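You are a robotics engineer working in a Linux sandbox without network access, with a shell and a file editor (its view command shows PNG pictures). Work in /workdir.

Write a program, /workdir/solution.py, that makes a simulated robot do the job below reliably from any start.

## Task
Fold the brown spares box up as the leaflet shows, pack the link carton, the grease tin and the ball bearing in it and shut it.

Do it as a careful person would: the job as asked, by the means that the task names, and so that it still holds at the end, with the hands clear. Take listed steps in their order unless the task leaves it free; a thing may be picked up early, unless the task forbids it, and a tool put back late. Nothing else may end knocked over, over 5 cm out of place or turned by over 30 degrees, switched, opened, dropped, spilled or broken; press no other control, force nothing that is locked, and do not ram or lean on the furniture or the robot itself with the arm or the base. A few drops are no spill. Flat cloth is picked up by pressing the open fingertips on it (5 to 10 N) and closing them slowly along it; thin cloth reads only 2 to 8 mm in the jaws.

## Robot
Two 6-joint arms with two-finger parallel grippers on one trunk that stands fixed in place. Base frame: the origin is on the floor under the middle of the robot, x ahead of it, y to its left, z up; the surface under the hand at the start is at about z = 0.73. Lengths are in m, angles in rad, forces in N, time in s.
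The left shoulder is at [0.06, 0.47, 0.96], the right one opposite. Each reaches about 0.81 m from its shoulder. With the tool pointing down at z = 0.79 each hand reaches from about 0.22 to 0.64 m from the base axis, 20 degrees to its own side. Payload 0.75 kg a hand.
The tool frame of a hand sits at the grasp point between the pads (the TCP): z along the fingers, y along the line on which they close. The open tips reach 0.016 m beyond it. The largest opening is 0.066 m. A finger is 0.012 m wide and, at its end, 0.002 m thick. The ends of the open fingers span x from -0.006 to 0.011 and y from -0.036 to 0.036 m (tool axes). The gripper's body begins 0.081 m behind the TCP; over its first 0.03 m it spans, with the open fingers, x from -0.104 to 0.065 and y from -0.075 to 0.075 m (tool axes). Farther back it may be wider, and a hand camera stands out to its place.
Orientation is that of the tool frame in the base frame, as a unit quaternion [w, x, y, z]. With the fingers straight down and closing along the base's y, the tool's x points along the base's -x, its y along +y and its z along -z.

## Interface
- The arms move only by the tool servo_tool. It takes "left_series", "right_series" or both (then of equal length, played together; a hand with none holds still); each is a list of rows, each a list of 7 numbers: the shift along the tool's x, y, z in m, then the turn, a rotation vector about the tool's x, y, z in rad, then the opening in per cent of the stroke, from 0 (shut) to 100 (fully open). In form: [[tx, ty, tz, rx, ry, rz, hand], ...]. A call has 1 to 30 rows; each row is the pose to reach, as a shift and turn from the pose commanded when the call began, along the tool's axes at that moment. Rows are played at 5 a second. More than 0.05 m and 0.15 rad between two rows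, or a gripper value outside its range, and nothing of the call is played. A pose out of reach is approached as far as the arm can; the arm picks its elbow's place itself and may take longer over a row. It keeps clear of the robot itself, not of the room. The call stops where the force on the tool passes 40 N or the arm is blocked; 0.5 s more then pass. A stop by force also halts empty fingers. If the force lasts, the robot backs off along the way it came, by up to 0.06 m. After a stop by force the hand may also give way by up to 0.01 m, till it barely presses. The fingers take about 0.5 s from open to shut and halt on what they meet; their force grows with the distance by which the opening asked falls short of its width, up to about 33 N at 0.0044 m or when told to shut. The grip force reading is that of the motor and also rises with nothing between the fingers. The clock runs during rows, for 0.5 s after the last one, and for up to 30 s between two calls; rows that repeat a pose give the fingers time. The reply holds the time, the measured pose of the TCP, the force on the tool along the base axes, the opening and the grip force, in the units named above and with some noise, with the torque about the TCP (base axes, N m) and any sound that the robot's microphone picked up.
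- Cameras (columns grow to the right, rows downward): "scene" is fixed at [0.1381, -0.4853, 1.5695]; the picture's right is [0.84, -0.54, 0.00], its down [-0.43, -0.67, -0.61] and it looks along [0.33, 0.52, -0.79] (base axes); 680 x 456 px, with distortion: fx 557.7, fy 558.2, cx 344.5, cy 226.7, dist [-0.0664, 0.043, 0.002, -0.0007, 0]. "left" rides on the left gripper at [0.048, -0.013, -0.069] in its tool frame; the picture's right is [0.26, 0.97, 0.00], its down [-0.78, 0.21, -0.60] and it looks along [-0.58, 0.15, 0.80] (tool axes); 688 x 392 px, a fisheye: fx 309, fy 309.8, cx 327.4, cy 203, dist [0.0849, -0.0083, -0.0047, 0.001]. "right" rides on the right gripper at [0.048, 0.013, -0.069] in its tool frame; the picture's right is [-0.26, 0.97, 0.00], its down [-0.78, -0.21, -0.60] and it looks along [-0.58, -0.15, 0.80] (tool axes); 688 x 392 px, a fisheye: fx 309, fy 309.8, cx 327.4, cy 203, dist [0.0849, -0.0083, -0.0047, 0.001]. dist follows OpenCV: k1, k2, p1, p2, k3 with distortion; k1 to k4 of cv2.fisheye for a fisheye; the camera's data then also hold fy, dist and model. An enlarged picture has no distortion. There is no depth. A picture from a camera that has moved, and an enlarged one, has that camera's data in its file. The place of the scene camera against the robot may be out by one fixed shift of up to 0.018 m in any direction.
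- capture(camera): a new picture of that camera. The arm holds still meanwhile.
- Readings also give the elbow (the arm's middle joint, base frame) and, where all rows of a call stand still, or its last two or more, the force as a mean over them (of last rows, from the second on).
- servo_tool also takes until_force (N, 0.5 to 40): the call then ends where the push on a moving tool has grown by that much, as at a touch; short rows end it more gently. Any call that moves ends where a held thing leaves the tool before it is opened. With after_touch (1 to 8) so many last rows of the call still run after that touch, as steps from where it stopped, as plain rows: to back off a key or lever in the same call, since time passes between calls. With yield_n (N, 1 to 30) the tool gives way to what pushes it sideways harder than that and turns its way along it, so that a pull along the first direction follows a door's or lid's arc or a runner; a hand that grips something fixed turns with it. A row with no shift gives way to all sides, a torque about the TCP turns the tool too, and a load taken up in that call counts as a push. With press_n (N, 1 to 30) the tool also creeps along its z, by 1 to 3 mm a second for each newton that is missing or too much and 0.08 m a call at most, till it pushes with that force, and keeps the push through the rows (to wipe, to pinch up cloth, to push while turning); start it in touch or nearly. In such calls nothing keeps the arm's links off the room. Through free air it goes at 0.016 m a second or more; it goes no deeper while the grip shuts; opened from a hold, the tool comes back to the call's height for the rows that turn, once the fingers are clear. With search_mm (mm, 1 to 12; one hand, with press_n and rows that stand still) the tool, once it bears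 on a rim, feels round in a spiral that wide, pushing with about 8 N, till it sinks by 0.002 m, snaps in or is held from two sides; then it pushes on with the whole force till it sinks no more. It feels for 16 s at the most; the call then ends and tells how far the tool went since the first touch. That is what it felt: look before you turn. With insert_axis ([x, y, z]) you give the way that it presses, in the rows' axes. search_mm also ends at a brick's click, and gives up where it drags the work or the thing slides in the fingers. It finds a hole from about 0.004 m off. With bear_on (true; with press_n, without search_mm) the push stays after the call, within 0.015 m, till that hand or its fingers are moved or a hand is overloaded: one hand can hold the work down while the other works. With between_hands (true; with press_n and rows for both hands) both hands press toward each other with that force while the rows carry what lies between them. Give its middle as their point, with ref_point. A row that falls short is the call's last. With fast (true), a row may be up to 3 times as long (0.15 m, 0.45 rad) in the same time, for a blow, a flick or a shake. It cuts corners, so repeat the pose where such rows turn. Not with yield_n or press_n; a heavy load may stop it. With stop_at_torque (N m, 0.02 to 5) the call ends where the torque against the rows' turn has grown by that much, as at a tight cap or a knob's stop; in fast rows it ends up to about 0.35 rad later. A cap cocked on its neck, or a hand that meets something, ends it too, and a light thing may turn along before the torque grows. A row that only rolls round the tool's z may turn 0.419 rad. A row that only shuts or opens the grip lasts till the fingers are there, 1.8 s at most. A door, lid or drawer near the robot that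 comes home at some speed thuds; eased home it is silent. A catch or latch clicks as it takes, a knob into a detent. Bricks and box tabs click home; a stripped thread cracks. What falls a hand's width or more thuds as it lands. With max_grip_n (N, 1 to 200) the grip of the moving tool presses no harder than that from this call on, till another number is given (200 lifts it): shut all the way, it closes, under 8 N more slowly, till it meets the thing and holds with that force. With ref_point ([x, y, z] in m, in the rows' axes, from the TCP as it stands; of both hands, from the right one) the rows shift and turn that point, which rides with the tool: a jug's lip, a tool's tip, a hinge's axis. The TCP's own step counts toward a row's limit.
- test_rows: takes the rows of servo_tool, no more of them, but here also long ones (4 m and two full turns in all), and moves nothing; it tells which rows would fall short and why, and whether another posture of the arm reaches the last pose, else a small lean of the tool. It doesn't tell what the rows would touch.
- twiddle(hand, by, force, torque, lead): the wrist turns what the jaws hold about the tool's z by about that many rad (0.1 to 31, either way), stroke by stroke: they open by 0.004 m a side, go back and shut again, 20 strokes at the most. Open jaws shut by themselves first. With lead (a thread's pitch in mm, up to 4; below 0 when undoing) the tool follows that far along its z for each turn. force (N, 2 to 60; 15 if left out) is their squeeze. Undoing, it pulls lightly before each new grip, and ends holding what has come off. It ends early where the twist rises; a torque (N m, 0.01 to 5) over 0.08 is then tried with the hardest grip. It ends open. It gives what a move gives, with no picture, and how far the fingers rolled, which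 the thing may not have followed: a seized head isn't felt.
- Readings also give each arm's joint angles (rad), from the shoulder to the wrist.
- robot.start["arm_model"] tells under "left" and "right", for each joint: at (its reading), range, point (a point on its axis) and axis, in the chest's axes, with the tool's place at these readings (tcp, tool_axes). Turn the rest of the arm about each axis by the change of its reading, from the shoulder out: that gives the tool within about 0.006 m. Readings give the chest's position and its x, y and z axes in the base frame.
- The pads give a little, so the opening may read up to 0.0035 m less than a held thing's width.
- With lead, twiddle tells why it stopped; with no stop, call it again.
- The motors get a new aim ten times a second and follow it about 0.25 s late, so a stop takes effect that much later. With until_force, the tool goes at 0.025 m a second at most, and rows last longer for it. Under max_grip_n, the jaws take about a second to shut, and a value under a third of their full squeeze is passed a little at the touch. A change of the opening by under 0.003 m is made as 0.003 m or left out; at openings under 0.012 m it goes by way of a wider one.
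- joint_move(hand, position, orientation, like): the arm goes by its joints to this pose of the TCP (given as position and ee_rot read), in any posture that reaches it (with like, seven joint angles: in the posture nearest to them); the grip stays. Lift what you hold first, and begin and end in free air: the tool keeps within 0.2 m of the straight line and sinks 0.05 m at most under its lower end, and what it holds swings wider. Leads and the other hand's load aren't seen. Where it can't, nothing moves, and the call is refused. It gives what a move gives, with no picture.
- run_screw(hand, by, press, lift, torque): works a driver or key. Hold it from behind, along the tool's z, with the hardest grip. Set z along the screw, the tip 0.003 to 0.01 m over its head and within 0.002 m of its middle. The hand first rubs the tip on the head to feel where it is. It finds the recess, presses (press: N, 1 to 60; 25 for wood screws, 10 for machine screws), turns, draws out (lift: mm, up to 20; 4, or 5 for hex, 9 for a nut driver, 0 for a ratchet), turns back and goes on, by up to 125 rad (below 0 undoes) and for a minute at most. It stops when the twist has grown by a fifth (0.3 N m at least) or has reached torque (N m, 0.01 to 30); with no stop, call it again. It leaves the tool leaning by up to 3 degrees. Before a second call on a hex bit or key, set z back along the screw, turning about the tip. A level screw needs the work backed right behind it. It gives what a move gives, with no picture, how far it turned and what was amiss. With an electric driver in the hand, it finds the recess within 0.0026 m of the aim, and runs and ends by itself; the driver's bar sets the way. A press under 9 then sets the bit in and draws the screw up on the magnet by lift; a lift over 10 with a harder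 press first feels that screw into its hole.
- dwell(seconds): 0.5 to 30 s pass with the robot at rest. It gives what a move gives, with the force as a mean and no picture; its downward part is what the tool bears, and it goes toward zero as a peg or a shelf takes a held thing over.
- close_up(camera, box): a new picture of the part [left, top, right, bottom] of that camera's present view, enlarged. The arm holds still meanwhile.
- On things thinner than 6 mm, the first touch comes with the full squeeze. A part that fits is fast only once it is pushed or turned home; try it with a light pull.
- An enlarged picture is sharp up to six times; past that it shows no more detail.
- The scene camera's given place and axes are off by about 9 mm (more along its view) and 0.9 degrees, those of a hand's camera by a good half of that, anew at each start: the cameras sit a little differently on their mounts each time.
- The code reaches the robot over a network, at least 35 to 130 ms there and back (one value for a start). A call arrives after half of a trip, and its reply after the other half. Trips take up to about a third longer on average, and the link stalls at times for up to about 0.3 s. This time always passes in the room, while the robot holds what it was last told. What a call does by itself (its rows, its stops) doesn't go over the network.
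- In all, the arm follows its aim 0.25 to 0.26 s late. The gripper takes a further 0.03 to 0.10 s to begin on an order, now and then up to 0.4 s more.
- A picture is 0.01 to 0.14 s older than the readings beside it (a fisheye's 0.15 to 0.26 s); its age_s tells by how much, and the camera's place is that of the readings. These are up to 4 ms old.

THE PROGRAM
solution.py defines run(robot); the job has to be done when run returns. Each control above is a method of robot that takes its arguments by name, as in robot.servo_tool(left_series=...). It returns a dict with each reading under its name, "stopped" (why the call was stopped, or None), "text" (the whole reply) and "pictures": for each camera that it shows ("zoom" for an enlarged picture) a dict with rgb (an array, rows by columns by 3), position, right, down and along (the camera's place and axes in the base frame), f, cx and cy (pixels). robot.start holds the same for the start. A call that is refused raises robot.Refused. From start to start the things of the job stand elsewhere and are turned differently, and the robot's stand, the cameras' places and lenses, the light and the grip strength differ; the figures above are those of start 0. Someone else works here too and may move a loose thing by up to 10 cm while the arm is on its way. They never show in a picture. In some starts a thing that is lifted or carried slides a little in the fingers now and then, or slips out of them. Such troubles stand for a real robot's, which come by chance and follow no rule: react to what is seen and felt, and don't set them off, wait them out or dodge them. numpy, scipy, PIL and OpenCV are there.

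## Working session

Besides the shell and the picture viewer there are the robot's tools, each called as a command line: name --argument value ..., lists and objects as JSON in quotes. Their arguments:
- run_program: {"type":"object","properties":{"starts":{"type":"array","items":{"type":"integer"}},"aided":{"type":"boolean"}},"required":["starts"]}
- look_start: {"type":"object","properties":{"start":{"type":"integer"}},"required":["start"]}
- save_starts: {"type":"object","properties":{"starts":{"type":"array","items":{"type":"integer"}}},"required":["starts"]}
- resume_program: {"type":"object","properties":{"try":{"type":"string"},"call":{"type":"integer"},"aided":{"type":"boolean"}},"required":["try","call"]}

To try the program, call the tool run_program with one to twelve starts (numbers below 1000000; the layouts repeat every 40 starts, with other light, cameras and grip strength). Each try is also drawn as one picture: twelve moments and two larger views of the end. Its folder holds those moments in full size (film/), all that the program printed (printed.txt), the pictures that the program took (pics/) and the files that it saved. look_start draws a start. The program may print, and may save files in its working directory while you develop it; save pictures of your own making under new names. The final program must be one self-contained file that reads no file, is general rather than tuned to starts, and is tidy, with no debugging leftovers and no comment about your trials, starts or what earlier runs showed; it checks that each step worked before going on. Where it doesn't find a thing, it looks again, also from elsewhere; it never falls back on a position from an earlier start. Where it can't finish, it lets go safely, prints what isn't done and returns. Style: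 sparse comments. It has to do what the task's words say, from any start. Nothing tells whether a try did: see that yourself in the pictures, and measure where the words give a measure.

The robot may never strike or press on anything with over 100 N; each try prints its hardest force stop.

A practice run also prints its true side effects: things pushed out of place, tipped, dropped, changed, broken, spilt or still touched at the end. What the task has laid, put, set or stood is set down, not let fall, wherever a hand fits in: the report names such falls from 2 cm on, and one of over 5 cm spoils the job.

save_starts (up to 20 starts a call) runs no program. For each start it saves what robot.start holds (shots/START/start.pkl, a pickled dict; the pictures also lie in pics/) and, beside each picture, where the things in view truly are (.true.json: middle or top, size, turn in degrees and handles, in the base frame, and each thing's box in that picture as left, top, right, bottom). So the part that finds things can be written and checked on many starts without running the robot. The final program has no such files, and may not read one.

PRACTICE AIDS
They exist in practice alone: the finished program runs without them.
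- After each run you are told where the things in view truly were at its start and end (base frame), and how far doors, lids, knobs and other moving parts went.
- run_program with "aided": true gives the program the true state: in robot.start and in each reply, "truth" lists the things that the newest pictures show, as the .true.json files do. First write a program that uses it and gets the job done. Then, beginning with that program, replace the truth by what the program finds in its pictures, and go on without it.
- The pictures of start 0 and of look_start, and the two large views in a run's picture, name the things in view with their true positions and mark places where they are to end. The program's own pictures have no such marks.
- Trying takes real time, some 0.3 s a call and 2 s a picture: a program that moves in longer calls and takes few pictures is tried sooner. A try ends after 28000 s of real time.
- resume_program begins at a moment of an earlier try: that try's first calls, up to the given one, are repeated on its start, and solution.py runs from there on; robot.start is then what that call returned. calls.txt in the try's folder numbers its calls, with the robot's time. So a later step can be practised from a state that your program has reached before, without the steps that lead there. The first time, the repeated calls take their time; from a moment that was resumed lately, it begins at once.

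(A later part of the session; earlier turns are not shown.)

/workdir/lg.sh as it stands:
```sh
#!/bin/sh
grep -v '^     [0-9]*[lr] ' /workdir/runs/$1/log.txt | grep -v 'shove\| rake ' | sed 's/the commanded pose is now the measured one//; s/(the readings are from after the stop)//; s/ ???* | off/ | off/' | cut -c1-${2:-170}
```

View /workdir/runs/077_start7/film.png

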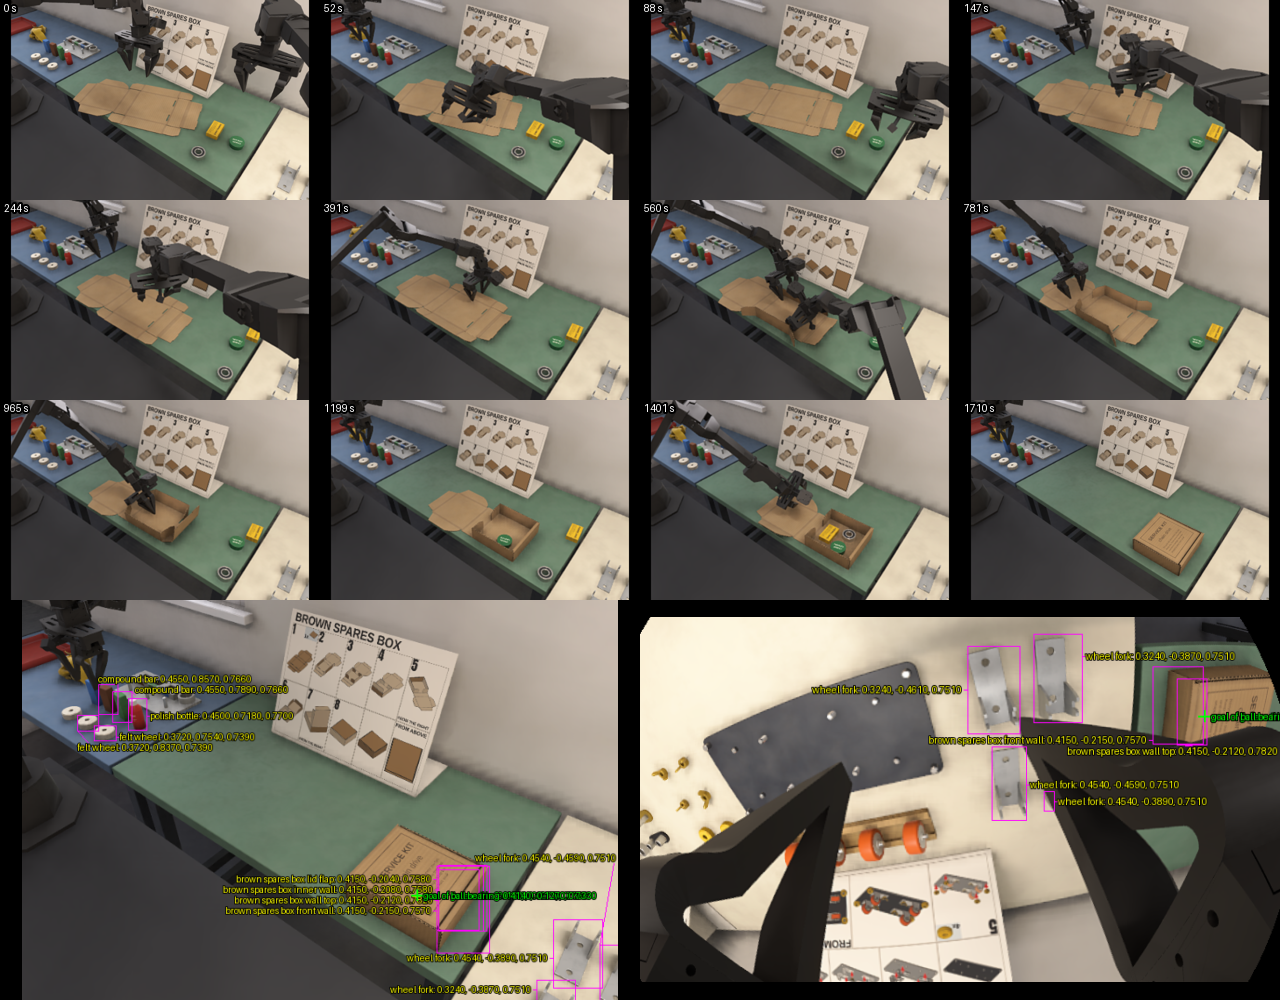

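```bash
cd /workdir; awk '/prise up the side\+ #0/{f=1} f&&/^     [0-9]+l|TEXT|shove/{print} /checkpoint fold_sides/{exit}' runs/077_start7/log.txt | cut -c1-170; grep -n 'shove' runs/077_start7/log.txt | sed -n 1,16p | cut -c1-170; sed -n 486,512p runs/077_start7/calls.txt | cut -c1-120
```

```text
[171 341s]     shove miss [2. 0.] F [ 5.8  3.9 17.7]
[178 354s]     shove miss [3. 0.] F [-11.8  -0.9  18. ] [-2.  1.] F [ 6.   5.8 15.2]
     190l 68.8,-2.8,26.1 / 134.8,-2.8,22.8 g66.0/0 F-0,1,0 d-0,-3,-2 r0.1,0.1,0.0
     191l 69.1,-2.7,9.1 / 135.0,-2.8,5.9 g66.0/0 F-0,-1,1 d0,-3,-1 r0.1,0.0,0.1
     192l 69.3,-0.2,9.3 / 135.2,-0.5,6.2 g66.0/0 F5,-4,-3 d0,-0,-1 r-0.0,-0.0,0.2
     193l 70.1,0.3,3.4 / 136.0,0.2,0.7 g66.0/0 F-1,-0,6 d1,0,3 r-0.4,-0.2,0.0
     194l 68.7,0.4,3.6 / 133.9,0.6,0.4 g65.3/0 F8,-2,30 d-2,0,0 r0.0,-0.1,-0.2
     195l 68.8,0.4,3.6 / 133.8,0.6,0.4 g65.1/8 F8,-2,30 d-1,0,0 r0.0,-0.1,-0.2
     196l 68.9,0.4,3.7 / 131.1,0.6,1.5 g62.3/7 F9,-3,24 d-1,0,0 r0.1,-0.1,-0.1
     197l 67.4,0.2,4.0 / 125.8,0.7,20.3 g60.7/8 F9,-4,22 d-2,0,0 r0.4,-0.4,-0.5
     198l 66.7,0.4,4.9 / 108.6,0.7,41.9 g55.9/6 F8,-4,20 d-3,0,1 r0.5,-0.2,-0.3
     199l 64.6,3.7,4.1 / 112.4,2.1,46.3 g63.8/0 F4,-2,13 d-3,2,-2 r0.5,0.2,1.4
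     200l 61.9,4.5,32.7 / 111.2,4.2,76.5 g66.0/0 F2,-2,-3 d-2,2,-1 r0.4,-0.3,0.3
  TEXT 202 heard: thud
3:[56 99s]     shove miss [-1.  3.] F [-6.9 -2.7  7.2]
5:[68 118s]     shove miss [ 1. -0.] F [2.  4.7 5. ]
7:[78 134s]     shove miss [-1.  3.] F [4.  3.6 5. ]
12:[93 162s]     shove miss [ 4. -1.] F [ 5.9 -3.2 13.9]
13:[98 175s]     shove miss [ 0. -2.] F [-11.3   0.4  21. ] [-4.  2.] F [ 8.3  1.1 16.6]
14:[99 176s]     shove miss [-1. -1.] F [-10.8   1.1  19.8] [-3.  2.] F [ 7.7 -3.7 19.7]
18:[115 211s]     shove miss [2. 0.] F [ 7.   0.  17.3]
19:[121 224s]     shove miss [ 1. -1.] F [-12.4   1.2  21.1] [-4.  1.] F [ 6.2  1.8 16.5]
52:[171 341s]     shove miss [2. 0.] F [ 5.8  3.9 17.7]
53:[178 354s]     shove miss [3. 0.] F [-11.8  -0.9  18. ] [-2.  1.] F [ 6.   5.8 15.2]
74:[217 454s]     shove miss [-0. -2.] F [-6.8  6.4 19.9]
75:[222 466s]     shove miss [1. 1.] F [-11.1  -1.2  21.1] [-4.  2.] F [10.8  3.6 16.1]
76:[223 467s]     shove miss [1. 1.] F [-12.5  -0.3  23. ] [-3.  2.] F [11.5  3.4 19. ]
77:[224 468s]     shove miss [1. 1.] F [-11.8  -0.8  19.9] [-3.  2.] F [13.1  4.9 18.2]
95:[301 649s]     shove miss [ 1. -0.] F [-7.5 -1.  15.4]
96:[307 663s]     shove miss [ 2. -1.] F [-9.3 -0.6 16.6] [-2.  3.] F [ 9.   2.6 16.3]
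486 1025.4 s close_up
487 1026.3 s servo_tool
488 1027.1 s joint_move
489 1029.0 s servo_tool
490 1029.8 s servo_tool
491 1031.1 s servo_tool
492 1032.5 s servo_tool
493 1034.3 s servo_tool
494 1035.9 s servo_tool
495 1036.8 s servo_tool
496 1037.7 s servo_tool
497 1038.9 s servo_tool
498 1040.4 s servo_tool
499 1042.0 s servo_tool
500 1043.5 s servo_tool
501 1044.4 s servo_tool
502 1045.7 s servo_tool
503 1047.5 s servo_tool
504 1049.6 s servo_tool
505 1049.7 s close_up
506 1055.2 s servo_tool
507 1057.1 s servo_tool
508 1058.2 s servo_tool
509 1059.6 s servo_tool
510 1060.5 s joint_move
511 1064.2 s servo_tool
512 1064.3 s capture
```

run_program --starts '[33,1,9,14,20,2,26,38]' --aided true

```text
start 33: the program ran to its end; ended at 1102 s after 558 calls; force stops 0; side effects: none; picture: runs/078_start33/film.png
truly, at the start (base frame, m): brown spares box middle [0.409, 0.002, 0.731], turned 20.0 degrees; link carton middle [0.621, -0.299, 0.739], turned -25.0 degrees; brown spares box inside top [0.409, 0.004, 0.733], turned 20.0 degrees; grease tin middle [0.455, -0.3, 0.739], turned 28.0 degrees; ball bearing middle [0.293, -0.247, 0.739], turned -70.0 degrees; brown spares box back wall middle [0.371, 0.107, 0.731], turned to -0.0 degrees (shut 90.0, open 0.0); brown spares box left back ear middle [0.271, 0.07, 0.731], turned to 0.0 degrees (shut 90.0, open 0.0); wheel fork middle [0.404, -0.539, 0.751], turned -88.0 degrees; brown spares box left side middle [0.309, -0.034, 0.731], turned to 0.0 degrees (shut 90.0, open 0.0); brown spares box lid middle [0.334, 0.207, 0.731], turned to 0.0 degrees (shut 90.0, open 0.0); brown spares box right back ear middle [0.471, 0.144, 0.731], turned to 0.0 degrees (shut 90.0, open 0.0);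 brown spares box left lid wing middle [0.243, 0.177, 0.731], turned to 0.0 degrees (shut 90.0, open 0.0); brown spares box right side middle [0.51, 0.039, 0.731], turned to -0.0 degrees (shut 90.0, open 0.0); wheel fork middle [0.274, -0.537, 0.751], turned -92.0 degrees; wheel fork middle [0.404, -0.609, 0.751], turned -93.0 degrees; brown spares box front wall middle [0.448, -0.103, 0.731], turned to -0.0 degrees (shut 90.0, open 0.0)
truly, at the end (base frame, m): brown spares box middle [0.412, 0.113, 0.732], turned 3.0 degrees; link carton middle [0.534, -0.23, 0.739], turned -25.0 degrees; brown spares box inside top [0.412, 0.114, 0.733], turned 3.0 degrees; grease tin middle [0.455, -0.3, 0.739], turned 28.0 degrees; ball bearing middle [0.293, -0.247, 0.739], turned -70.0 degrees; wheel fork middle [0.274, -0.537, 0.751], turned -92.0 degrees; wheel fork middle [0.274, -0.611, 0.751], turned -87.0 degrees; polish bottle middle [0.4, 0.568, 0.77], turned -90.0 degrees; felt wheel middle [0.322, 0.604, 0.739], turned 90.0 degrees; wheel fork middle [0.404, -0.539, 0.751], turned -88.0 degrees; compound bar middle [0.405, 0.639, 0.766], turned -98.0 degrees; wheel fork middle [0.404, -0.609, 0.751], turned -93.0 degrees; brown spares box lid flap middle [0.394, 0.432, 0.732], turned to 0.1 degrees (shut 90.0, open 0.0); felt wheel middle [0.322, 0.687, 0.739], turned 90.0 degrees; compound bar middle [0.405, 0.707, 0.766], turned -84.0 degrees; brown spares box left lid wing middle [0.303, 0.328, 0.732], turned to 0.3 degrees (shut 90.0, open 0.0)
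truly, parts that move: brown spares box back wall turns from 90 (shut) to 0 (open) degrees: -0 at the start, -1.2 to 0.5 on the way, -0 at the end; brown spares box left back ear turns from 90 (shut) to 0 (open) degrees: 0 at the start, -61.8 to 131.9 on the way, 67.4 at the end; brown spares box left side turns from 90 (shut) to 0 (open) degrees: 0 at the start, 0 to 155.7 on the way, 89.5 at the end; brown spares box lid turns from 90 (shut) to 0 (open) degrees: 0 at the start, -0.1 to 0.1 on the way, -0 at the end; brown spares box right back ear turns from 90 (shut) to 0 (open) degrees: 0 at the start, -72.5 to 140.2 on the way, 71.8 at the end; brown spares box left lid wing turns from 90 (shut) to 0 (open) degrees: 0 at the start, 0 to 0.3 on the way, 0.3 at the end; brown spares box right side turns from 90 (shut) to 0 (open) degrees: -0 at the start, -0 to 159.1 on the way, 90.3 at the end; brown spares box front wall turns from 90 (shut) to 0 (open) degrees: -0 at the start, -0.2 to 91.4 on the way, 51.4 at the end
FAILED fold_front could not roll the inner wall in

start 1: the program ran to its end; ended at 1659 s after 836 calls; force stops 2, the hardest at 42 N; side effects: none; picture: runs/078_start1/film.png
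truly, at the start (base frame, m): brown spares box middle [0.433, 0.145, 0.731], turned -10.0 degrees; link carton middle [0.551, -0.076, 0.739], turned -150.0 degrees; brown spares box inside top [0.434, 0.147, 0.733], turned -10.0 degrees; grease tin middle [0.52, -0.209, 0.739], turned -54.0 degrees; ball bearing middle [0.391, -0.121, 0.739], turned 62.0 degrees; brown spares box left side middle [0.329, 0.164, 0.731], turned to -0.0 degrees (shut 90.0, open 0.0); brown spares box front wall middle [0.413, 0.035, 0.731], turned to -0.0 degrees (shut 90.0, open 0.0); brown spares box left front ear middle [0.309, 0.054, 0.731], turned to -0.0 degrees (shut 90.0, open 0.0); brown spares box wall top middle [0.408, 0.007, 0.731], turned to -0.0 degrees (shut 90.0, open 0.0); brown spares box back wall middle [0.453, 0.255, 0.731], turned to -0.0 degrees (shut 90.0, open 0.0); brown spares box right side middle [0.538, 0.126, 0.731], turned to -0.0 degrees (shut 90.0, open 0.0); brown spares box left back ear middle [0.349, 0.274, 0.731], turned to 0.0 degrees (shut 90.0, open 0.0); brown spares box inner wall middle [0.403, -0.02, 0.731], turned to 0.0 degrees (shut 90.0, open 0.0); brown spares box right front ear middle [0.518, 0.015, 0.731], turned to -0.0 degrees (shut 90.0, open 0.0); brown spares box right back ear middle [0.558, 0.236, 0.731], turned to 0.0 degrees (shut 90.0, open 0.0); brown spares box lid middle [0.473, 0.36, 0.731], turned to 0.0 degrees (shut 90.0, open 0.0)
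truly, at the end (base frame, m): brown spares box inside top [0.419, -0.133, 0.733], turned 1.0 degrees; wheel fork middle [0.324, -0.461, 0.751], turned -87.0 degrees; wheel fork middle [0.324, -0.387, 0.751], turned -92.0 degrees; wheel fork middle [0.454, -0.459, 0.751], turned -93.0 degrees; wheel fork middle [0.454, -0.389, 0.751], turned -88.0 degrees; polish bottle middle [0.45, 0.718, 0.77], turned -90.0 degrees; felt wheel middle [0.372, 0.754, 0.739], turned 90.0 degrees; brown spares box wall top middle [0.421, -0.219, 0.782], turned to 83.3 degrees (shut 90.0, open 0.0); compound bar middle [0.455, 0.789, 0.766], turned -98.0 degrees; brown spares box front wall middle [0.421, -0.222, 0.757], turned to 89.5 degrees (shut 90.0, open 0.0); brown spares box inner wall middle [0.421, -0.215, 0.758], turned to 95.9 degrees (shut 90.0, open 0.0); brown spares box lid flap middle [0.421, -0.21, 0.762], turned to 87.6 degrees (shut 90.0, open 0.0); felt wheel middle [0.372, 0.837, 0.739], turned 90.0 degrees
truly, parts that move: brown spares box left side turns from 90 (shut) to 0 (open) degrees: -0 at the start, -4.1 to 155.4 on the way, 89.4 at the end; brown spares box front wall turns from 90 (shut) to 0 (open) degrees: -0 at the start, -0.1 to 92.2 on the way, 89.5 at the end; brown spares box left front ear turns from 90 (shut) to 0 (open) degrees: -0 at the start, -60.9 to 136 on the way, 89.6 at the end; brown spares box wall top turns from 90 (shut) to 0 (open) degrees: -0 at the start, -0.2 to 90.3 on the way, 83.3 at the end; brown spares box back wall turns from 90 (shut) to 0 (open) degrees: -0 at the start, -0.6 to 90.5 on the way, 87.5 at the end; brown spares box right side turns from 90 (shut) to 0 (open) degrees: -0 at the start, -0 to 158.4 on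 the way, 89.7 at the end; brown spares box left back ear turns from 90 (shut) to 0 (open) degrees: 0 at the start, -60.8 to 172 on the way, 89.4 at the end; brown spares box inner wall turns from 90 (shut) to 0 (open) degrees: 0 at the start, 0 to 113 on the way, 95.9 at the end
done 836 1660

start 9: the program ran to its end; ended at 1619 s after 789 calls; force stops 1, the hardest at 40 N; side effects: none; picture: runs/078_start9/film.png
truly, at the start (base frame, m): brown spares box middle [0.401, 0.205, 0.731], turned 9.0 degrees; link carton middle [0.564, -0.157, 0.739], turned 20.0 degrees; brown spares box inside top [0.401, 0.207, 0.733], turned 9.0 degrees; grease tin middle [0.37, -0.092, 0.739], turned -45.0 degrees; ball bearing middle [0.343, -0.234, 0.739], turned -154.0 degrees; brown spares box left side middle [0.296, 0.189, 0.731], turned to -0.0 degrees (shut 90.0, open 0.0); brown spares box inner wall middle [0.426, 0.039, 0.731], turned to 0.0 degrees (shut 90.0, open 0.0); brown spares box left front ear middle [0.313, 0.078, 0.731], turned to -0.0 degrees (shut 90.0, open 0.0); brown spares box front wall middle [0.418, 0.095, 0.731], turned to -0.0 degrees (shut 90.0, open 0.0); brown spares box wall top middle [0.422, 0.067, 0.731], turned to -0.0 degrees (shut 90.0, open 0.0); brown spares box left back ear middle [0.279, 0.299, 0.731], turned to 0.0 degrees (shut 90.0, open 0.0); brown spares box back wall middle [0.384, 0.316, 0.731], turned to -0.0 degrees (shut 90.0, open 0.0); brown spares box right side middle [0.507, 0.221, 0.731], turned to -0.0 degrees (shut 90.0, open 0.0); brown spares box right front ear middle [0.523, 0.11, 0.731], turned to -0.0 degrees (shut 90.0, open 0.0); wheel fork middle [0.404, -0.439, 0.751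], turned -88.0 degrees; box leaflet middle [0.649, 0.143, 0.873], turned -93.0 degrees
truly, at the end (base frame, m): brown spares box middle [0.412, -0.129, 0.731], turned -1.0 degrees; brown spares box inside top [0.412, -0.127, 0.733], turned -1.0 degrees; wheel fork middle [0.274, -0.511, 0.751], turned -87.0 degrees; wheel fork middle [0.274, -0.437, 0.751], turned -92.0 degrees; wheel fork middle [0.404, -0.509, 0.751], turned -93.0 degrees; polish bottle middle [0.4, 0.668, 0.77], turned -90.0 degrees; wheel fork middle [0.404, -0.439, 0.751], turned -88.0 degrees; felt wheel middle [0.322, 0.704, 0.739], turned 90.0 degrees; compound bar middle [0.405, 0.739, 0.766], turned -98.0 degrees; felt wheel middle [0.322, 0.787, 0.739], turned 90.0 degrees; compound bar middle [0.405, 0.807, 0.766], turned -84.0 degrees; brown spares box wall top middle [0.41, -0.212, 0.782], turned to 78.8 degrees (shut 90.0, open 0.0); brown spares box left front ear middle [0.357, -0.211, 0.757], turned to 89.6 degrees (shut 90.0, open 0.0); brown spares box front wall middle [0.41, -0.215, 0.757], turned to 89.5 degrees (shut 90.0, open 0.0); brown spares box inner wall middle [0.41, -0.208, 0.758], turned to 100.2 degrees (shut 90.0, open 0.0); brown spares box lid flap middle [0.41, -0.204, 0.761], turned to 87.2 degrees (shut 90.0, open 0.0)
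truly, parts that move: brown spares box left side turns from 90 (shut) to 0 (open) degrees: -0 at the start, -0 to 158.2 on the way, 89.3 at the end; brown spares box inner wall turns from 90 (shut) to 0 (open) degrees: 0 at the start, 0 to 117.9 on the way, 100.2 at the end; brown spares box left front ear turns from 90 (shut) to 0 (open) degrees: -0 at the start, -69.7 to 143.2 on the way, 89.6 at the end; brown spares box front wall turns from 90 (shut) to 0 (open) degrees: -0 at the start, -0.2 to 92 on the way, 89.5 at the end; brown spares box wall top turns from 90 (shut) to 0 (open) degrees: -0 at the start, -0 to 99 on the way, 78.8 at the end; brown spares box left back ear turns from 90 (shut) to 0 (open) degrees: 0 at the start, -69.7 to 172 on the way, 90 at the end; brown spares box back wall turns from 90 (shut) to 0 (open) degrees: -0 at the start, -0.1 to 90.5 on the way, 87.6 at the end; brown spares box right side turns from 90 (shut) to 0 (open) degrees: -0 at the start, -0 to 158.8 on the way, 89.3 at the end
done 789 1619

start 14: the program ran to its end; ended at 1637 s after 806 calls; force stops 0; side effects: none; picture: runs/078_start14/film.png
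truly, at the start (base frame, m): brown spares box middle [0.444, 0.09, 0.731], turned 4.0 degrees; link carton middle [0.346, -0.167, 0.739], turned 87.0 degrees; brown spares box inside top [0.444, 0.091, 0.733], turned 4.0 degrees; grease tin middle [0.537, -0.216, 0.739], turned 163.0 degrees; ball bearing middle [0.434, -0.198, 0.739], turned -68.0 degrees; brown spares box inner wall middle [0.457, -0.078, 0.731], turned to 0.0 degrees (shut 90.0, open 0.0); brown spares box left front ear middle [0.346, -0.03, 0.731], turned to -0.0 degrees (shut 90.0, open 0.0); brown spares box wall top middle [0.455, -0.05, 0.731], turned to -0.0 degrees (shut 90.0, open 0.0); brown spares box front wall middle [0.452, -0.022, 0.731], turned to -0.0 degrees (shut 90.0, open 0.0); brown spares box left side middle [0.338, 0.082, 0.731], turned to 0.0 degrees (shut 90.0, open 0.0); brown spares box left back ear middle [0.33, 0.193, 0.731], turned to 0.0 degrees (shut 90.0, open 0.0); brown spares box back wall middle [0.436, 0.201, 0.731], turned to -0.0 degrees (shut 90.0, open 0.0); brown spares box right front ear middle [0.559, -0.015, 0.731], turned to -0.0 degrees (shut 90.0, open 0.0); brown spares box left lid wing middle [0.332, 0.304, 0.731], turned to 0.0 degrees (shut 90.0, open 0.0); wheel fork middle [0.324, -0.487, 0.751], turned -92.0 degrees; wheel fork middle [0.454, -0.489, 0.751], turned -88.0 degrees
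truly, at the end (base frame, m): brown spares box inside top [0.404, -0.127, 0.733], turned 2.0 degrees; wheel fork middle [0.324, -0.487, 0.751], turned -92.0 degrees; wheel fork middle [0.324, -0.561, 0.751], turned -87.0 degrees; felt wheel middle [0.372, 0.654, 0.739], turned 90.0 degrees; polish bottle middle [0.45, 0.618, 0.77], turned -90.0 degrees; wheel fork middle [0.454, -0.489, 0.751], turned -88.0 degrees; wheel fork middle [0.454, -0.558, 0.751], turned -93.0 degrees; compound bar middle [0.455, 0.689, 0.766], turned -98.0 degrees; felt wheel middle [0.372, 0.737, 0.739], turned 90.0 degrees; compound bar middle [0.455, 0.757, 0.766], turned -84.0 degrees; brown spares box wall top middle [0.407, -0.212, 0.782], turned to 83.3 degrees (shut 90.0, open 0.0); brown spares box front wall middle [0.407, -0.215, 0.757], turned to 89.5 degrees (shut 90.0, open 0.0); brown spares box inner wall middle [0.407, -0.208, 0.758], turned to 95.8 degrees (shut 90.0, open 0.0); brown spares box lid flap middle [0.407, -0.204, 0.758], turned to 86.4 degrees (shut 90.0, open 0.0); compound bar middle [0.455, 0.825, 0.766], turned -87.0 degrees
truly, parts that move: brown spares box inner wall turns from 90 (shut) to 0 (open) degrees: 0 at the start, 0 to 116.7 on the way, 95.8 at the end; brown spares box left front ear turns from 90 (shut) to 0 (open) degrees: -0 at the start, -61.6 to 134.8 on the way, 89.6 at the end; brown spares box wall top turns from 90 (shut) to 0 (open) degrees: -0 at the start, -0 to 97.4 on the way, 83.3 at the end; brown spares box front wall turns from 90 (shut) to 0 (open) degrees: -0 at the start, -1.1 to 92.1 on the way, 89.5 at the end; brown spares box left side turns from 90 (shut) to 0 (open) degrees: 0 at the start, 0 to 155.6 on the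 way, 89.5 at the end; brown spares box left back ear turns from 90 (shut) to 0 (open) degrees: 0 at the start, -61.6 to 172 on the way, 90 at the end; brown spares box back wall turns from 90 (shut) to 0 (open) degrees: -0 at the start, -0.4 to 90.5 on the way, 87.6 at the end; brown spares box right front ear turns from 90 (shut) to 0 (open) degrees: -0 at the start, -71 to 139.7 on the way, 89.6 at the end
done 806 1637

start 20: the program ran to its end; ended at 1481 s after 747 calls; force stops 0; side effects: none; picture: runs/078_start20/film.png
truly, at the start (base frame, m): brown spares box middle [0.39, 0.158, 0.731], turned -10.0 degrees; link carton middle [0.448, -0.13, 0.739], turned -144.0 degrees; brown spares box inside top [0.39, 0.16, 0.733], turned -10.0 degrees; grease tin middle [0.343, -0.183, 0.739], turned -11.0 degrees; ball bearing middle [0.312, -0.093, 0.739], turned 134.0 degrees; brown spares box back wall middle [0.409, 0.268, 0.731], turned to -0.0 degrees (shut 90.0, open 0.0); brown spares box right back ear middle [0.514, 0.249, 0.731], turned to 0.0 degrees (shut 90.0, open 0.0); brown spares box left back ear middle [0.304, 0.286, 0.731], turned to 0.0 degrees (shut 90.0, open 0.0); brown spares box lid middle [0.427, 0.373, 0.731], turned to 0.0 degrees (shut 90.0, open 0.0); brown spares box right side middle [0.495, 0.14, 0.731], turned to 0.0 degrees (shut 90.0, open 0.0); box leaflet middle [0.659, 0.18, 0.873], turned -90.0 degrees; brown spares box right lid wing middle [0.523, 0.36, 0.731], turned to 0.0 degrees (shut 90.0, open 0.0); brown spares box left side middle [0.285, 0.176, 0.731], turned to -0.0 degrees (shut 90.0, open 0.0); brown spares box inner wall middle [0.361, -0.007, 0.731], turned to 0.0 degrees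 (shut 90.0, open 0.0); brown spares box left lid wing middle [0.333, 0.393, 0.731], turned to 0.0 degrees (shut 90.0, open 0.0); brown spares box wall top middle [0.366, 0.02, 0.731], turned to -0.0 degrees (shut 90.0, open 0.0)
truly, at the end (base frame, m): brown spares box middle [0.419, -0.132, 0.731], turned -2.0 degrees; brown spares box inside top [0.419, -0.13, 0.733], turned -2.0 degrees; wheel fork middle [0.274, -0.461, 0.751], turned -87.0 degrees; wheel fork middle [0.274, -0.387, 0.751], turned -92.0 degrees; wheel fork middle [0.404, -0.459, 0.751], turned -93.0 degrees; wheel fork middle [0.404, -0.389, 0.751], turned -88.0 degrees; brown spares box wall top middle [0.417, -0.215, 0.782], turned to 79.4 degrees (shut 90.0, open 0.0); brown spares box front wall middle [0.417, -0.218, 0.757], turned to 89.5 degrees (shut 90.0, open 0.0); brown spares box inner wall middle [0.417, -0.211, 0.758], turned to 99.6 degrees (shut 90.0, open 0.0); skate leaflet middle [0.629, -0.71, 0.863], turned -90.0 degrees
truly, parts that move: brown spares box back wall turns from 90 (shut) to 0 (open) degrees: -0 at the start, -1.1 to 90.5 on the way, 89.3 at the end; brown spares box right back ear turns from 90 (shut) to 0 (open) degrees: 0 at the start, -66.7 to 172 on the way, 89.5 at the end; brown spares box left back ear turns from 90 (shut) to 0 (open) degrees: 0 at the start, -64.2 to 172 on the way, 89.6 at the end; brown spares box lid turns from 90 (shut) to 0 (open) degrees: 0 at the start, -1.1 to 91.6 on the way, 91.6 at the end; brown spares box right side turns from 90 (shut) to 0 (open) degrees: 0 at the start, 0 to 157.5 on the way, 89.3 at the end; brown spares box right lid wing turns from 90 (shut) to 0 (open) degrees: 0 at the start, 0 to 172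 on the way, 101.7 at the end; brown spares box left side turns from 90 (shut) to 0 (open) degrees: -0 at the start, -0 to 156.5 on the way, 89.3 at the end; brown spares box inner wall turns from 90 (shut) to 0 (open) degrees: 0 at the start, 0 to 118.8 on the way, 99.6 at the end
done 747 1481

start 2: the program ran to its end; ended at 1170 s after 604 calls; force stops 0; side effects: none; picture: runs/078_start2/film.png
truly, at the start (base frame, m): brown spares box middle [0.466, 0.181, 0.731], turned 1.0 degrees; link carton middle [0.613, -0.127, 0.739], turned -173.0 degrees; brown spares box inside top [0.466, 0.183, 0.733], turned 1.0 degrees; grease tin middle [0.521, -0.08, 0.739], turned -31.0 degrees; ball bearing middle [0.438, -0.13, 0.739], turned 100.0 degrees; brown spares box back wall middle [0.465, 0.293, 0.731], turned to -0.0 degrees (shut 90.0, open 0.0); brown spares box left back ear middle [0.358, 0.291, 0.731], turned to 0.0 degrees (shut 90.0, open 0.0); brown spares box left side middle [0.359, 0.18, 0.731], turned to -0.0 degrees (shut 90.0, open 0.0); brown spares box right back ear middle [0.571, 0.294, 0.731], turned to 0.0 degrees (shut 90.0, open 0.0); brown spares box right side middle [0.573, 0.182, 0.731], turned to -0.0 degrees (shut 90.0, open 0.0); brown spares box lid middle [0.463, 0.399, 0.731], turned to 0.0 degrees (shut 90.0, open 0.0); brown spares box front wall middle [0.468, 0.069, 0.731], turned to -0.0 degrees (shut 90.0, open 0.0); brown spares box left lid wing middle [0.367, 0.401, 0.731], turned to 0.0 degrees (shut 90.0, open 0.0); brown spares box left front ear middle [0.361, 0.067, 0.731], turned to -0.0 degrees (shut 90.0, open 0.0); brown spares box wall top middle [0.468, 0.041, 0.731], turned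 to -0.0 degrees (shut 90.0, open 0.0); brown spares box right lid wing middle [0.56, 0.404, 0.731], turned to 0.0 degrees (shut 90.0, open 0.0)
truly, at the end (base frame, m): brown spares box middle [0.421, 0.074, 0.732], turned -1.0 degrees; link carton middle [0.478, -0.231, 0.739], turned -172.0 degrees; brown spares box inside top [0.421, 0.076, 0.733], turned -1.0 degrees; grease tin middle [0.563, -0.237, 0.739], turned -32.0 degrees; ball bearing middle [0.393, -0.233, 0.739], turned 100.0 degrees; wheel fork middle [0.374, -0.461, 0.751], turned -87.0 degrees; wheel fork middle [0.374, -0.387, 0.751], turned -92.0 degrees; brown spares box lid flap middle [0.429, 0.394, 0.732], turned to 0.0 degrees (shut 90.0, open 0.0); brown spares box left lid wing middle [0.33, 0.298, 0.732], turned to 0.1 degrees (shut 90.0, open 0.0); wheel fork middle [0.504, -0.459, 0.751], turned -93.0 degrees; polish bottle middle [0.5, 0.718, 0.77], turned -90.0 degrees; wheel fork middle [0.504, -0.389, 0.751], turned -88.0 degrees; brown spares box lid middle [0.426, 0.293, 0.731], turned to -0.0 degrees (shut 90.0, open 0.0); brown spares box right lid wing middle [0.523, 0.293, 0.732], turned to 0.1 degrees (shut 90.0, open 0.0); brown spares box left back ear middle [0.368, 0.17, 0.756], turned to 67.5 degrees (shut 90.0, open 0.0)
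truly, parts that move: brown spares box back wall turns from 90 (shut) to 0 (open) degrees: -0 at the start, -0.1 to 1 on the way, -0 at the end; brown spares box left back ear turns from 90 (shut) to 0 (open) degrees: 0 at the start, -65.7 to 131.5 on the way, 67.5 at the end; brown spares box left side turns from 90 (shut) to 0 (open) degrees: -0 at the start, -0 to 156.9 on the way, 90.4 at the end; brown spares box right back ear turns from 90 (shut) to 0 (open) degrees: 0 at the start, -72.1 to 140.9 on the way, 72.4 at the end; brown spares box right side turns from 90 (shut) to 0 (open) degrees: -0 at the start, -0 to 159 on the way, 90.4 at the end; brown spares box lid turns from 90 (shut) to 0 (open) degrees: 0 at the start, -0.1 to 0 on the way, -0 at the end; brown spares box front wall turns from 90 (shut) to 0 (open) degrees: -0 at the start, -0.2 to 91.4 on the way, 47.6 at the end; brown spares box left lid wing turns from 90 (shut) to 0 (open) degrees: 0 at the start, 0 to 0.1 on the way, 0.1 at the end
FAILED fold_front could not roll the inner wall in

start 26: the program ran to its end; ended at 1429 s after 709 calls; force stops 1, the hardest at 40 N; side effects: none; picture: runs/078_start26/film.png
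truly, at the start (base frame, m): brown spares box middle [0.444, 0.188, 0.731], turned -12.0 degrees; link carton middle [0.492, -0.183, 0.739], turned -25.0 degrees; brown spares box inside top [0.445, 0.189, 0.733], turned -12.0 degrees; grease tin middle [0.522, -0.087, 0.739], turned 14.0 degrees; ball bearing middle [0.402, -0.118, 0.739], turned 75.0 degrees; brown spares box left front ear middle [0.317, 0.099, 0.731], turned to -0.0 degrees (shut 90.0, open 0.0); brown spares box inner wall middle [0.411, 0.023, 0.731], turned to 0.0 degrees (shut 90.0, open 0.0); wheel fork middle [0.324, -0.387, 0.751], turned -92.0 degrees; wheel fork middle [0.454, -0.389, 0.751], turned -88.0 degrees; brown spares box left side middle [0.34, 0.209, 0.731], turned to -0.0 degrees (shut 90.0, open 0.0); brown spares box wall top middle [0.416, 0.05, 0.731], turned to -0.0 degrees (shut 90.0, open 0.0); brown spares box front wall middle [0.422, 0.078, 0.731], turned to -0.0 degrees (shut 90.0, open 0.0); brown spares box right front ear middle [0.526, 0.056, 0.731], turned to -0.0 degrees (shut 90.0, open 0.0); wheel fork middle [0.324, -0.461, 0.751], turned -87.0 degrees; wheel fork middle [0.454, -0.458, 0.751], turned -93.0 degrees; brown spares box left back ear middle [0.362, 0.318, 0.731], turned to 0.0 degrees (shut 90.0, open 0.0)
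truly, at the end (base frame, m): brown spares box middle [0.417, -0.136, 0.731], turned 1.0 degrees; brown spares box inside top [0.417, -0.134, 0.733], turned 1.0 degrees; wheel fork middle [0.324, -0.461, 0.751], turned -87.0 degrees; wheel fork middle [0.324, -0.387, 0.751], turned -92.0 degrees; wheel fork middle [0.454, -0.458, 0.751], turned -93.0 degrees; wheel fork middle [0.454, -0.389, 0.751], turned -88.0 degrees; polish bottle middle [0.45, 0.718, 0.77], turned -90.0 degrees; brown spares box wall top middle [0.419, -0.219, 0.782], turned to 83.3 degrees (shut 90.0, open 0.0); brown spares box front wall middle [0.419, -0.223, 0.757], turned to 89.5 degrees (shut 90.0, open 0.0); brown spares box inner wall middle [0.419, -0.215, 0.758], turned to 95.8 degrees (shut 90.0, open 0.0); brown spares box lid flap middle [0.418, -0.212, 0.759], turned to 88.2 degrees (shut 90.0, open 0.0)
truly, parts that move: brown spares box left front ear turns from 90 (shut) to 0 (open) degrees: -0 at the start, -57.1 to 142.1 on the way, 89.6 at the end; brown spares box inner wall turns from 90 (shut) to 0 (open) degrees: 0 at the start, 0 to 120.3 on the way, 95.8 at the end; brown spares box left side turns from 90 (shut) to 0 (open) degrees: -0 at the start, -0 to 154.3 on the way, 89.3 at the end; brown spares box wall top turns from 90 (shut) to 0 (open) degrees: -0 at the start, -0 to 91.6 on the way, 83.3 at the end; brown spares box front wall turns from 90 (shut) to 0 (open) degrees: -0 at the start, -0.3 to 92.2 on the way, 89.5 at the end; brown spares box right front ear turns from 90 (shut) to 0 (open) degrees: -0 at the start, -71.4 to 139.8 on the way, 89.6 at the end; brown spares box left back ear turns from 90 (shut) to 0 (open) degrees: 0 at the start,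 -57 to 172 on the way, 90 at the end; brown spares box left lid wing turns from 90 (shut) to 0 (open) degrees: 0 at the start, 0 to 172 on the way, 101.5 at the end
done 709 1429

start 38: the program ran to its end; ended at 1211 s after 629 calls; force stops 0; side effects: none; picture: runs/078_start38/film.png
truly, at the start (base frame, m): brown spares box middle [0.39, 0.077, 0.731], turned -17.0 degrees; link carton middle [0.622, -0.21, 0.739], turned 101.0 degrees; brown spares box inside top [0.39, 0.079, 0.733], turned -17.0 degrees; grease tin middle [0.537, -0.167, 0.739], turned 36.0 degrees; ball bearing middle [0.392, -0.169, 0.739], turned -128.0 degrees; brown spares box left side middle [0.287, 0.108, 0.731], turned to -0.0 degrees (shut 90.0, open 0.0); brown spares box left back ear middle [0.32, 0.215, 0.731], turned to 0.0 degrees (shut 90.0, open 0.0); brown spares box back wall middle [0.422, 0.184, 0.731], turned to -0.0 degrees (shut 90.0, open 0.0); brown spares box left front ear middle [0.255, 0.0, 0.731], turned to -0.0 degrees (shut 90.0, open 0.0); brown spares box front wall middle [0.357, -0.03, 0.731], turned to -0.0 degrees (shut 90.0, open 0.0); brown spares box wall top middle [0.349, -0.057, 0.731], turned to -0.0 degrees (shut 90.0, open 0.0); brown spares box right side middle [0.492, 0.047, 0.731], turned to 0.0 degrees (shut 90.0, open 0.0); brown spares box inner wall middle [0.341, -0.084, 0.731], turned to 0.0 degrees (shut 90.0, open 0.0); brown spares box right back ear middle [0.524, 0.153, 0.731], turned to 0.0 degrees (shut 90.0, open 0.0); wheel fork middle [0.274, -0.511, 0.751], turned -87.0 degrees; brown spares box right front ear middle [0.459, -0.061, 0.731], turned to -0.0 degrees (shut 90.0, open 0.0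)
truly, at the end (base frame, m): brown spares box middle [0.414, 0.101, 0.732], turned -1.0 degrees; link carton middle [0.533, -0.234, 0.739], turned 101.0 degrees; brown spares box inside top [0.415, 0.103, 0.733], turned -1.0 degrees; grease tin middle [0.418, -0.238, 0.739], turned 36.0 degrees; ball bearing middle [0.3, -0.238, 0.739], turned -129.0 degrees; wheel fork middle [0.274, -0.511, 0.751], turned -87.0 degrees; wheel fork middle [0.274, -0.437, 0.751], turned -92.0 degrees; wheel fork middle [0.404, -0.509, 0.751], turned -93.0 degrees; wheel fork middle [0.404, -0.439, 0.751], turned -88.0 degrees; polish bottle middle [0.4, 0.668, 0.77], turned -90.0 degrees; felt wheel middle [0.322, 0.704, 0.739], turned 90.0 degrees; brown spares box lid flap middle [0.418, 0.421, 0.732], turned to 0.1 degrees (shut 90.0, open 0.0); brown spares box left lid wing middle [0.321, 0.324, 0.732], turned to 0.1 degrees (shut 90.0, open 0.0); compound bar middle [0.405, 0.739, 0.766], turned -98.0 degrees; brown spares box lid middle [0.417, 0.319, 0.731], turned to -0.0 degrees (shut 90.0, open 0.0); felt wheel middle [0.322, 0.787, 0.739], turned 90.0 degrees
truly, parts that move: brown spares box left side turns from 90 (shut) to 0 (open) degrees: -0 at the start, -0 to 157.9 on the way, 90.5 at the end; brown spares box left back ear turns from 90 (shut) to 0 (open) degrees: 0 at the start, -68.9 to 133 on the way, 68.6 at the end; brown spares box back wall turns from 90 (shut) to 0 (open) degrees: -0 at the start, -0 to 0.3 on the way, 0 at the end; brown spares box left front ear turns from 90 (shut) to 0 (open) degrees: -0 at the start, -69 to 137.9 on the way, 87.4 at the end; brown spares box front wall turns from 90 (shut) to 0 (open) degrees: -0 at the start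, -0.1 to 91.4 on the way, 46.7 at the end; brown spares box wall top turns from 90 (shut) to 0 (open) degrees: -0 at the start, -0.2 to 62.6 on the way, 35.3 at the end; brown spares box right side turns from 90 (shut) to 0 (open) degrees: 0 at the start, 0 to 159.5 on the way, 90.5 at the end; brown spares box inner wall turns from 90 (shut) to 0 (open) degrees: 0 at the start, 0 to 123.8 on the way, 72.3 at the end
FAILED fold_front could not roll the inner wall in
```

```bash
cd /workdir; for s in 33 2 38; do echo == $s; ./lg.sh 078_start$s 175 | grep -v 'fit 0.9\|held thing' | awk '/checkpoint fold_front/{f=1} f' | head -32; done
```

```text
== 33
[312 650s] === checkpoint fold_front
[312 650s] crease the inner wall #0
[321 671s]   peek top tip [ -34.1 -111.4   32.4] F [ -4.8 -13.    8.7] gap 15 | inner=114 top=27 | off 1 -2 0.3
[330 688s]   look (0.409 0.094 1) | inner=59 top=13 | off 0 -2 1.0
[330 688s] raise the front wall #0
[339 709s]   peek lift tip [-10.3 -95.3  82.6] F [-1.8 -8.5 -1.4] gap 2 | fear+=86 fear-=87 front=77 inner=14 side+=79 side-=80 top=8 | off 1 -2 0.5
[350 728s]   look (0.410 0.093 2) | fear+=72 fear-=73 front=36 inner=36 | off 2 -2 1.0
[350 728s] roll the inner wall in #0
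[361 761s]   peek (87, 163) tip [-27.4 -49.7  69.2] F [ -4.4 -10.6   2.9] gap 56 | fear+=94 fear-=94 front=91 inner=59 side-=78 top=14 | off 1 -2 0.3
[367 770s]   peek (89, 215) tip [-22.7 -51.2  40. ] F [-1.2 -6.7  6.9] gap 38 | fear-=92 inner=98 side+=83 side-=83 top=22 | off 1 -0 0.7
[371 774s]   peek (90, 270) tip [-23.2 -69.1  33. ] F [ -8.8 -19.2  11.6] gap 18 | fear+=91 inner=117 side+=86 side-=86 top=35 | off 1 -1 0.5
[382 790s]   peek out tip [-46.7 -50.4  95.6] F [-0.5 -0.1 -1.5] gap 25 | fear+=86 fear-=86 front=51 inner=72 side+=88 side-=88 top=33 | off 1 -0 0.1
[413 833s]     fit 0.77
[413 833s]   look (0.413 0.097 2) WRONG wing-:6/0 | fear+=87 fear-=87 front=46 side+=90 side-=90 | off 0 -0 0.1
[413 833s] roll the inner wall in #1
[423 865s]   peek (87, 163) tip [-27.3 -50.8  67.1] F [-3.4 -9.8  4.1] gap 55 | fear+=90 fear-=90 front=90 | off 0 -2 0.6
[427 871s]   peek (89, 215) tip [-25.4 -54.   27.1] F [-1.4 -6.4  2.8] gap 37 | inner=94 top=42 | off 0 -2 0.6
[433 877s]   peek (90, 270) tip [-23.7 -79.   21.7] F [ -5.7 -14.6   1. ] gap 9 | inner=123 top=54 | off 0 -1 0.8
[444 892s]   peek out tip [-49.2 -50.9  84.5] F [-0.1  0.6 -2.4] gap 23 | fear+=88 fear-=87 front=52 inner=73 top=34 | off 0 -1 0.6
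[474 934s]     fit 0.89
[474 934s]   look (0.415 0.103 2) | front=48 | off 0 -1 0.6
[474 934s] roll the inner wall in #2
[484 967s]   peek (87, 163) tip [-27.4 -48.8  67.5] F [-3.  -9.4  4.1] gap 57 | fear+=90 fear-=90 front=90 | off 0 -2 0.6
[488 972s]   peek (89, 215) tip [-26.1 -53.7  27.4] F [-1.6 -7.5  4.4] gap 37 | inner=93 top=43 | off 0 -1 0.8
[493 978s]   peek (90, 270) tip [-24.8 -79.2  17.1] F [ -4.4 -11.9   0.3] gap 9 | inner=122 top=56 | off 1 -1 0.8
[500 989s] TROUBLE the right hand cannot reach [0.388 0.026 0.763]
[515 1017s]   look (0.417 0.105 2) | fear+=88 fear-=87 front=51 inner=73 top=35 | off 2 -1 0.8
[515 1017s] roll the inner wall in #3
[526 1050s]   peek (87, 163) tip [-27.2 -50.7  66.3] F [ -4.7 -10.7   3.3] gap 55 | fear+=90 fear-=90 front=90 | off 1 -3 0.4
[530 1055s]   peek (89, 215) tip [-26.  -53.7  26.2] F [-0.7 -6.6  4.2] gap 37 | front=88 inner=94 top=43 | off 1 -2 0.5
[536 1062s]   peek (90, 270) tip [-24.1 -78.9  19.9] F [ -3.6 -12.1   0.4] gap 9 | front=91 inner=122 top=55 | off 1 -1 0.3
[543 1074s] TROUBLE the right hand cannot reach [0.391 0.027 0.766]
== 2
[334 681s] === checkpoint fold_front
[334 681s] crease the inner wall #0
[344 704s]   peek top tip [ -34.9 -111.9   30.8] F [ -7.3 -12.    8.9] gap 15 | inner=113 top=28 | off -1 -2 0.9
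[353 721s]     fit 0.89
[353 721s]   look (0.427 0.078 0) | inner=58 top=14 | off -0 -1 0.3
[353 721s] raise the front wall #0
[364 754s]   peek lift tip [ -7.1 -96.4  81.4] F [-0.8 -8.3 -4. ] gap 2 | fear+=86 fear-=86 front=74 inner=17 side+=79 side-=80 top=8 | off 1 -1 -0.4
[375 774s]   look (0.427 0.076 -0) | fear+=71 fear-=71 front=35 inner=38 | off 2 -1 0.1
[375 774s] roll the inner wall in #0
[385 806s]   peek (87, 163) tip [-26.9 -48.   69.1] F [-4.8 -9.2  5.4] gap 56 | fear+=94 fear-=94 front=91 inner=58 side+=78 side-=78 top=14 | off 1 -1 -0.1
[390 812s]   peek (89, 215) tip [-25.  -50.9  41.7] F [ -7.4 -13.    9.7] gap 37 | fear+=92 fear-=92 inner=99 side+=82 side-=82 top=18 | off 1 -1 -0.2
[394 816s]   peek (90, 270) tip [-25.2 -62.1  35.3] F [ -8.7 -14.1  12.7] gap 24 | inner=113 side+=85 side-=85 top=26 | off 1 -1 0.2
[405 832s]   peek out tip [-47.3 -49.7  97.9] F [-0.1  0.2 -2.2] gap 25 | fear+=86 fear-=86 front=51 inner=74 side+=88 side-=88 top=29 | off 1 -0 0.5
[436 876s]     fit 0.89
[436 876s]   look (0.429 0.077 -0) | fear+=87 fear-=87 front=47 side+=90 side-=90 | off 1 -1 0.6
[436 876s] roll the inner wall in #1
[446 912s]   peek (87, 163) tip [-29.4 -46.5  68.7] F [-2.5 -6.6  2.5] gap 57 | fear+=90 fear-=90 front=90 | off 0 0 0.1
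[450 918s]   peek (89, 215) tip [-29.2 -51.2  27. ] F [-1.7 -5.8  3.5] gap 37 | front=88 inner=98 top=39 | off 0 1 0.0
[454 922s]   peek (90, 270) tip [-28.7 -73.8  16.7] F [ -4.9 -10.8   6.1] gap 12 | front=90 inner=124 top=49 | off 0 1 0.2
[465 937s]   peek out tip [-56.  -51.6  65.1] F [ 2.1  5.5 -2.2] gap 24 | fear+=88 fear-=86 front=51 inner=74 side-=88 top=34 | off 0 1 0.2
[489 975s]   look (0.428 0.077 -0) | fear-=88 front=48 side-=90 | off -0 1 0.3
[489 975s] roll the inner wall in #2
[499 1007s]   peek (87, 163) tip [-29.1 -47.3  67.8] F [-4.1 -8.5  2.4] gap 56 | fear+=90 fear-=90 front=90 | off 0 1 0.1
[503 1012s]   peek (89, 215) tip [-28.7 -50.6  26.2] F [-1.7 -5.5  3.1] gap 38 | front=86 inner=94 top=43 | off 0 1 0.7
[508 1018s]   peek (90, 270) tip [-28.4 -74.2  16.8] F [-3.2 -9.  -1.5] gap 10 | front=90 inner=122 top=54 | off 0 1 0.0
[519 1033s]   peek out tip [-53.5 -48.6  80.4] F [ 0.3  0.1 -3. ] gap 25 | fear+=88 fear-=87 front=52 inner=74 top=34 | off -0 2 -0.3
[549 1076s]     fit 0.88
[549 1076s]   look (0.425 0.075 -1) | front=44 | off 1 1 -0.2
[549 1076s] roll the inner wall in #3
[560 1108s]   peek (87, 163) tip [-28.9 -48.1  67.1] F [-4.7 -9.3  3. ] gap 56 | fear+=90 fear-=90 front=90 | off 1 0 0.5
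[564 1113s]   peek (89, 215) tip [-29.2 -51.8  26.4] F [-1.8 -5.6  3.1] gap 37 | front=86 inner=95 top=43 | off 1 0 0.1
[568 1116s]   peek (90, 270) tip [-28.6 -75.5  17.1] F [ -5.2 -10.7   6.3] gap 10 | front=90 inner=122 top=53 | off 1 0 0.5
== 38
[351 735s] === checkpoint fold_front
[351 735s] crease the inner wall #0
[360 757s]   peek top tip [ -34.7 -110.8   32.6] F [ -4.5 -11.    8. ] gap 15 | fear+=71 inner=110 top=30 | off -2 0 1.2
[369 775s]   look (0.417 0.092 0) | inner=57 top=14 | off -0 0 0.8
[369 775s] raise the front wall #0
[379 797s]   peek lift tip [-11.1 -93.1  82.1] F [-1.3 -9.  -2.4] gap 2 | fear+=87 fear-=87 front=77 inner=14 side+=80 side-=80 top=9 | off 0 0 0.5
[390 817s]   look (0.418 0.091 1) | fear+=74 fear-=73 front=36 inner=36 top=10 | off 0 0 0.8
[390 817s] roll the inner wall in #0
[401 840s]   peek (87, 163) tip [-26.4 -47.7  70.7] F [-3.7 -8.3  4.6] gap 57 | fear+=94 fear-=93 front=91 inner=55 top=16 | off 0 -0 0.8
[405 846s]   peek (89, 215) tip [-23.3 -49.8  39.4] F [ -6.6 -13.7  16.2] gap 39 | fear+=92 fear-=92 inner=99 side+=82 side-=82 top=19 | off 0 -1 0.9
[409 850s]   peek (90, 270) tip [-23.5 -65.3  31.3] F [ -4.5 -10.6  17.8] gap 22 | inner=115 side+=85 side-=85 top=32 | off 0 -1 1.1
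[420 867s]   peek out tip [-48.9 -53.   78.1] F [-0.1  1.3 -2.3] gap 25 | fear+=86 fear-=86 front=51 inner=72 side+=88 side-=88 top=34 | off 0 -0 0.9
[446 908s]   look (0.420 0.091 1) | fear+=88 fear-=88 front=50 side+=90 side-=90 | off 0 -1 0.9
[446 908s] roll the inner wall in #1
[456 940s]   peek (87, 163) tip [-27.1 -48.8  67. ] F [ -4.1 -10.1   4.9] gap 56 | fear+=90 fear-=90 front=90 | off 1 -0 1.2
[460 945s]   peek (89, 215) tip [-24.8 -52.2  28.5] F [-2.7 -7.7  5. ] gap 37 | inner=92 top=42 | off 1 -0 1.4
[466 952s]   peek (90, 270) tip [-24.7 -77.3  19. ] F [ -3.3 -12.2  -0.4] gap 9 | inner=122 top=55 | off 1 1 1.0
[477 968s]   peek out tip [-49.2 -48.2  81.6] F [-0.1  0.4 -1.6] gap 26 | fear+=88 fear-=88 front=52 inner=72 top=35 | off 2 0 1.2
[506 1011s]   look (0.420 0.091 -0) | front=49 | off 2 -0 1.3
[506 1011s] roll the inner wall in #2
[516 1032s]   peek (87, 163) tip [-28.9 -48.3  68. ] F [-3.1 -8.3  3.2] gap 56 | fear+=90 fear-=90 front=90 | off 1 -0 0.6
[520 1038s]   peek (89, 215) tip [-28.4 -52.8  27.4] F [-1.2 -5.3  4.1] gap 37 | front=89 inner=93 top=44 | off 1 0 0.5
[526 1044s]   peek (90, 270) tip [-28.3 -76.5  19.2] F [-3.8 -9.4 -0.7] gap 9 | front=90 inner=122 top=56 | off 0 1 0.0
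[537 1060s]   peek out tip [-53.9 -47.3  85.4] F [-0.3 -1.3 -0.6] gap 26 | fear+=88 fear-=88 front=52 inner=72 top=35 | off 1 1 0.5
[567 1105s]   look (0.419 0.092 -1) | front=46 | off 1 1 0.5
[567 1105s] roll the inner wall in #3
[577 1138s]   peek (87, 163) tip [-28.2 -47.5  68.5] F [-3.2 -9.8  3.5] gap 56 | fear+=90 fear-=90 front=90 | off 0 0 0.8
[581 1143s]   peek (89, 215) tip [-27.9 -52.1  27.7] F [-1.8 -6.3  3.7] gap 37 | inner=92 top=44 | off 0 0 0.8
[586 1148s]   peek (90, 270) tip [-26.8 -77.4  17.8] F [-4.5 -7.8  0.5] gap 9 | inner=122 top=56 | off 0 1 1.0
[597 1164s]   peek out tip [-53.7 -51.4  80.2] F [ 0.7  0.4 -2.1] gap 25 | fear+=88 fear-=88 front=52 inner=72 top=35 | off 0 1 0.7
[629 1211s]   look (0.419 0.094 -2) | front=47 | off 0 1 0.7
[629 1211s] FAILED fold_front: could not roll the inner wall in
```

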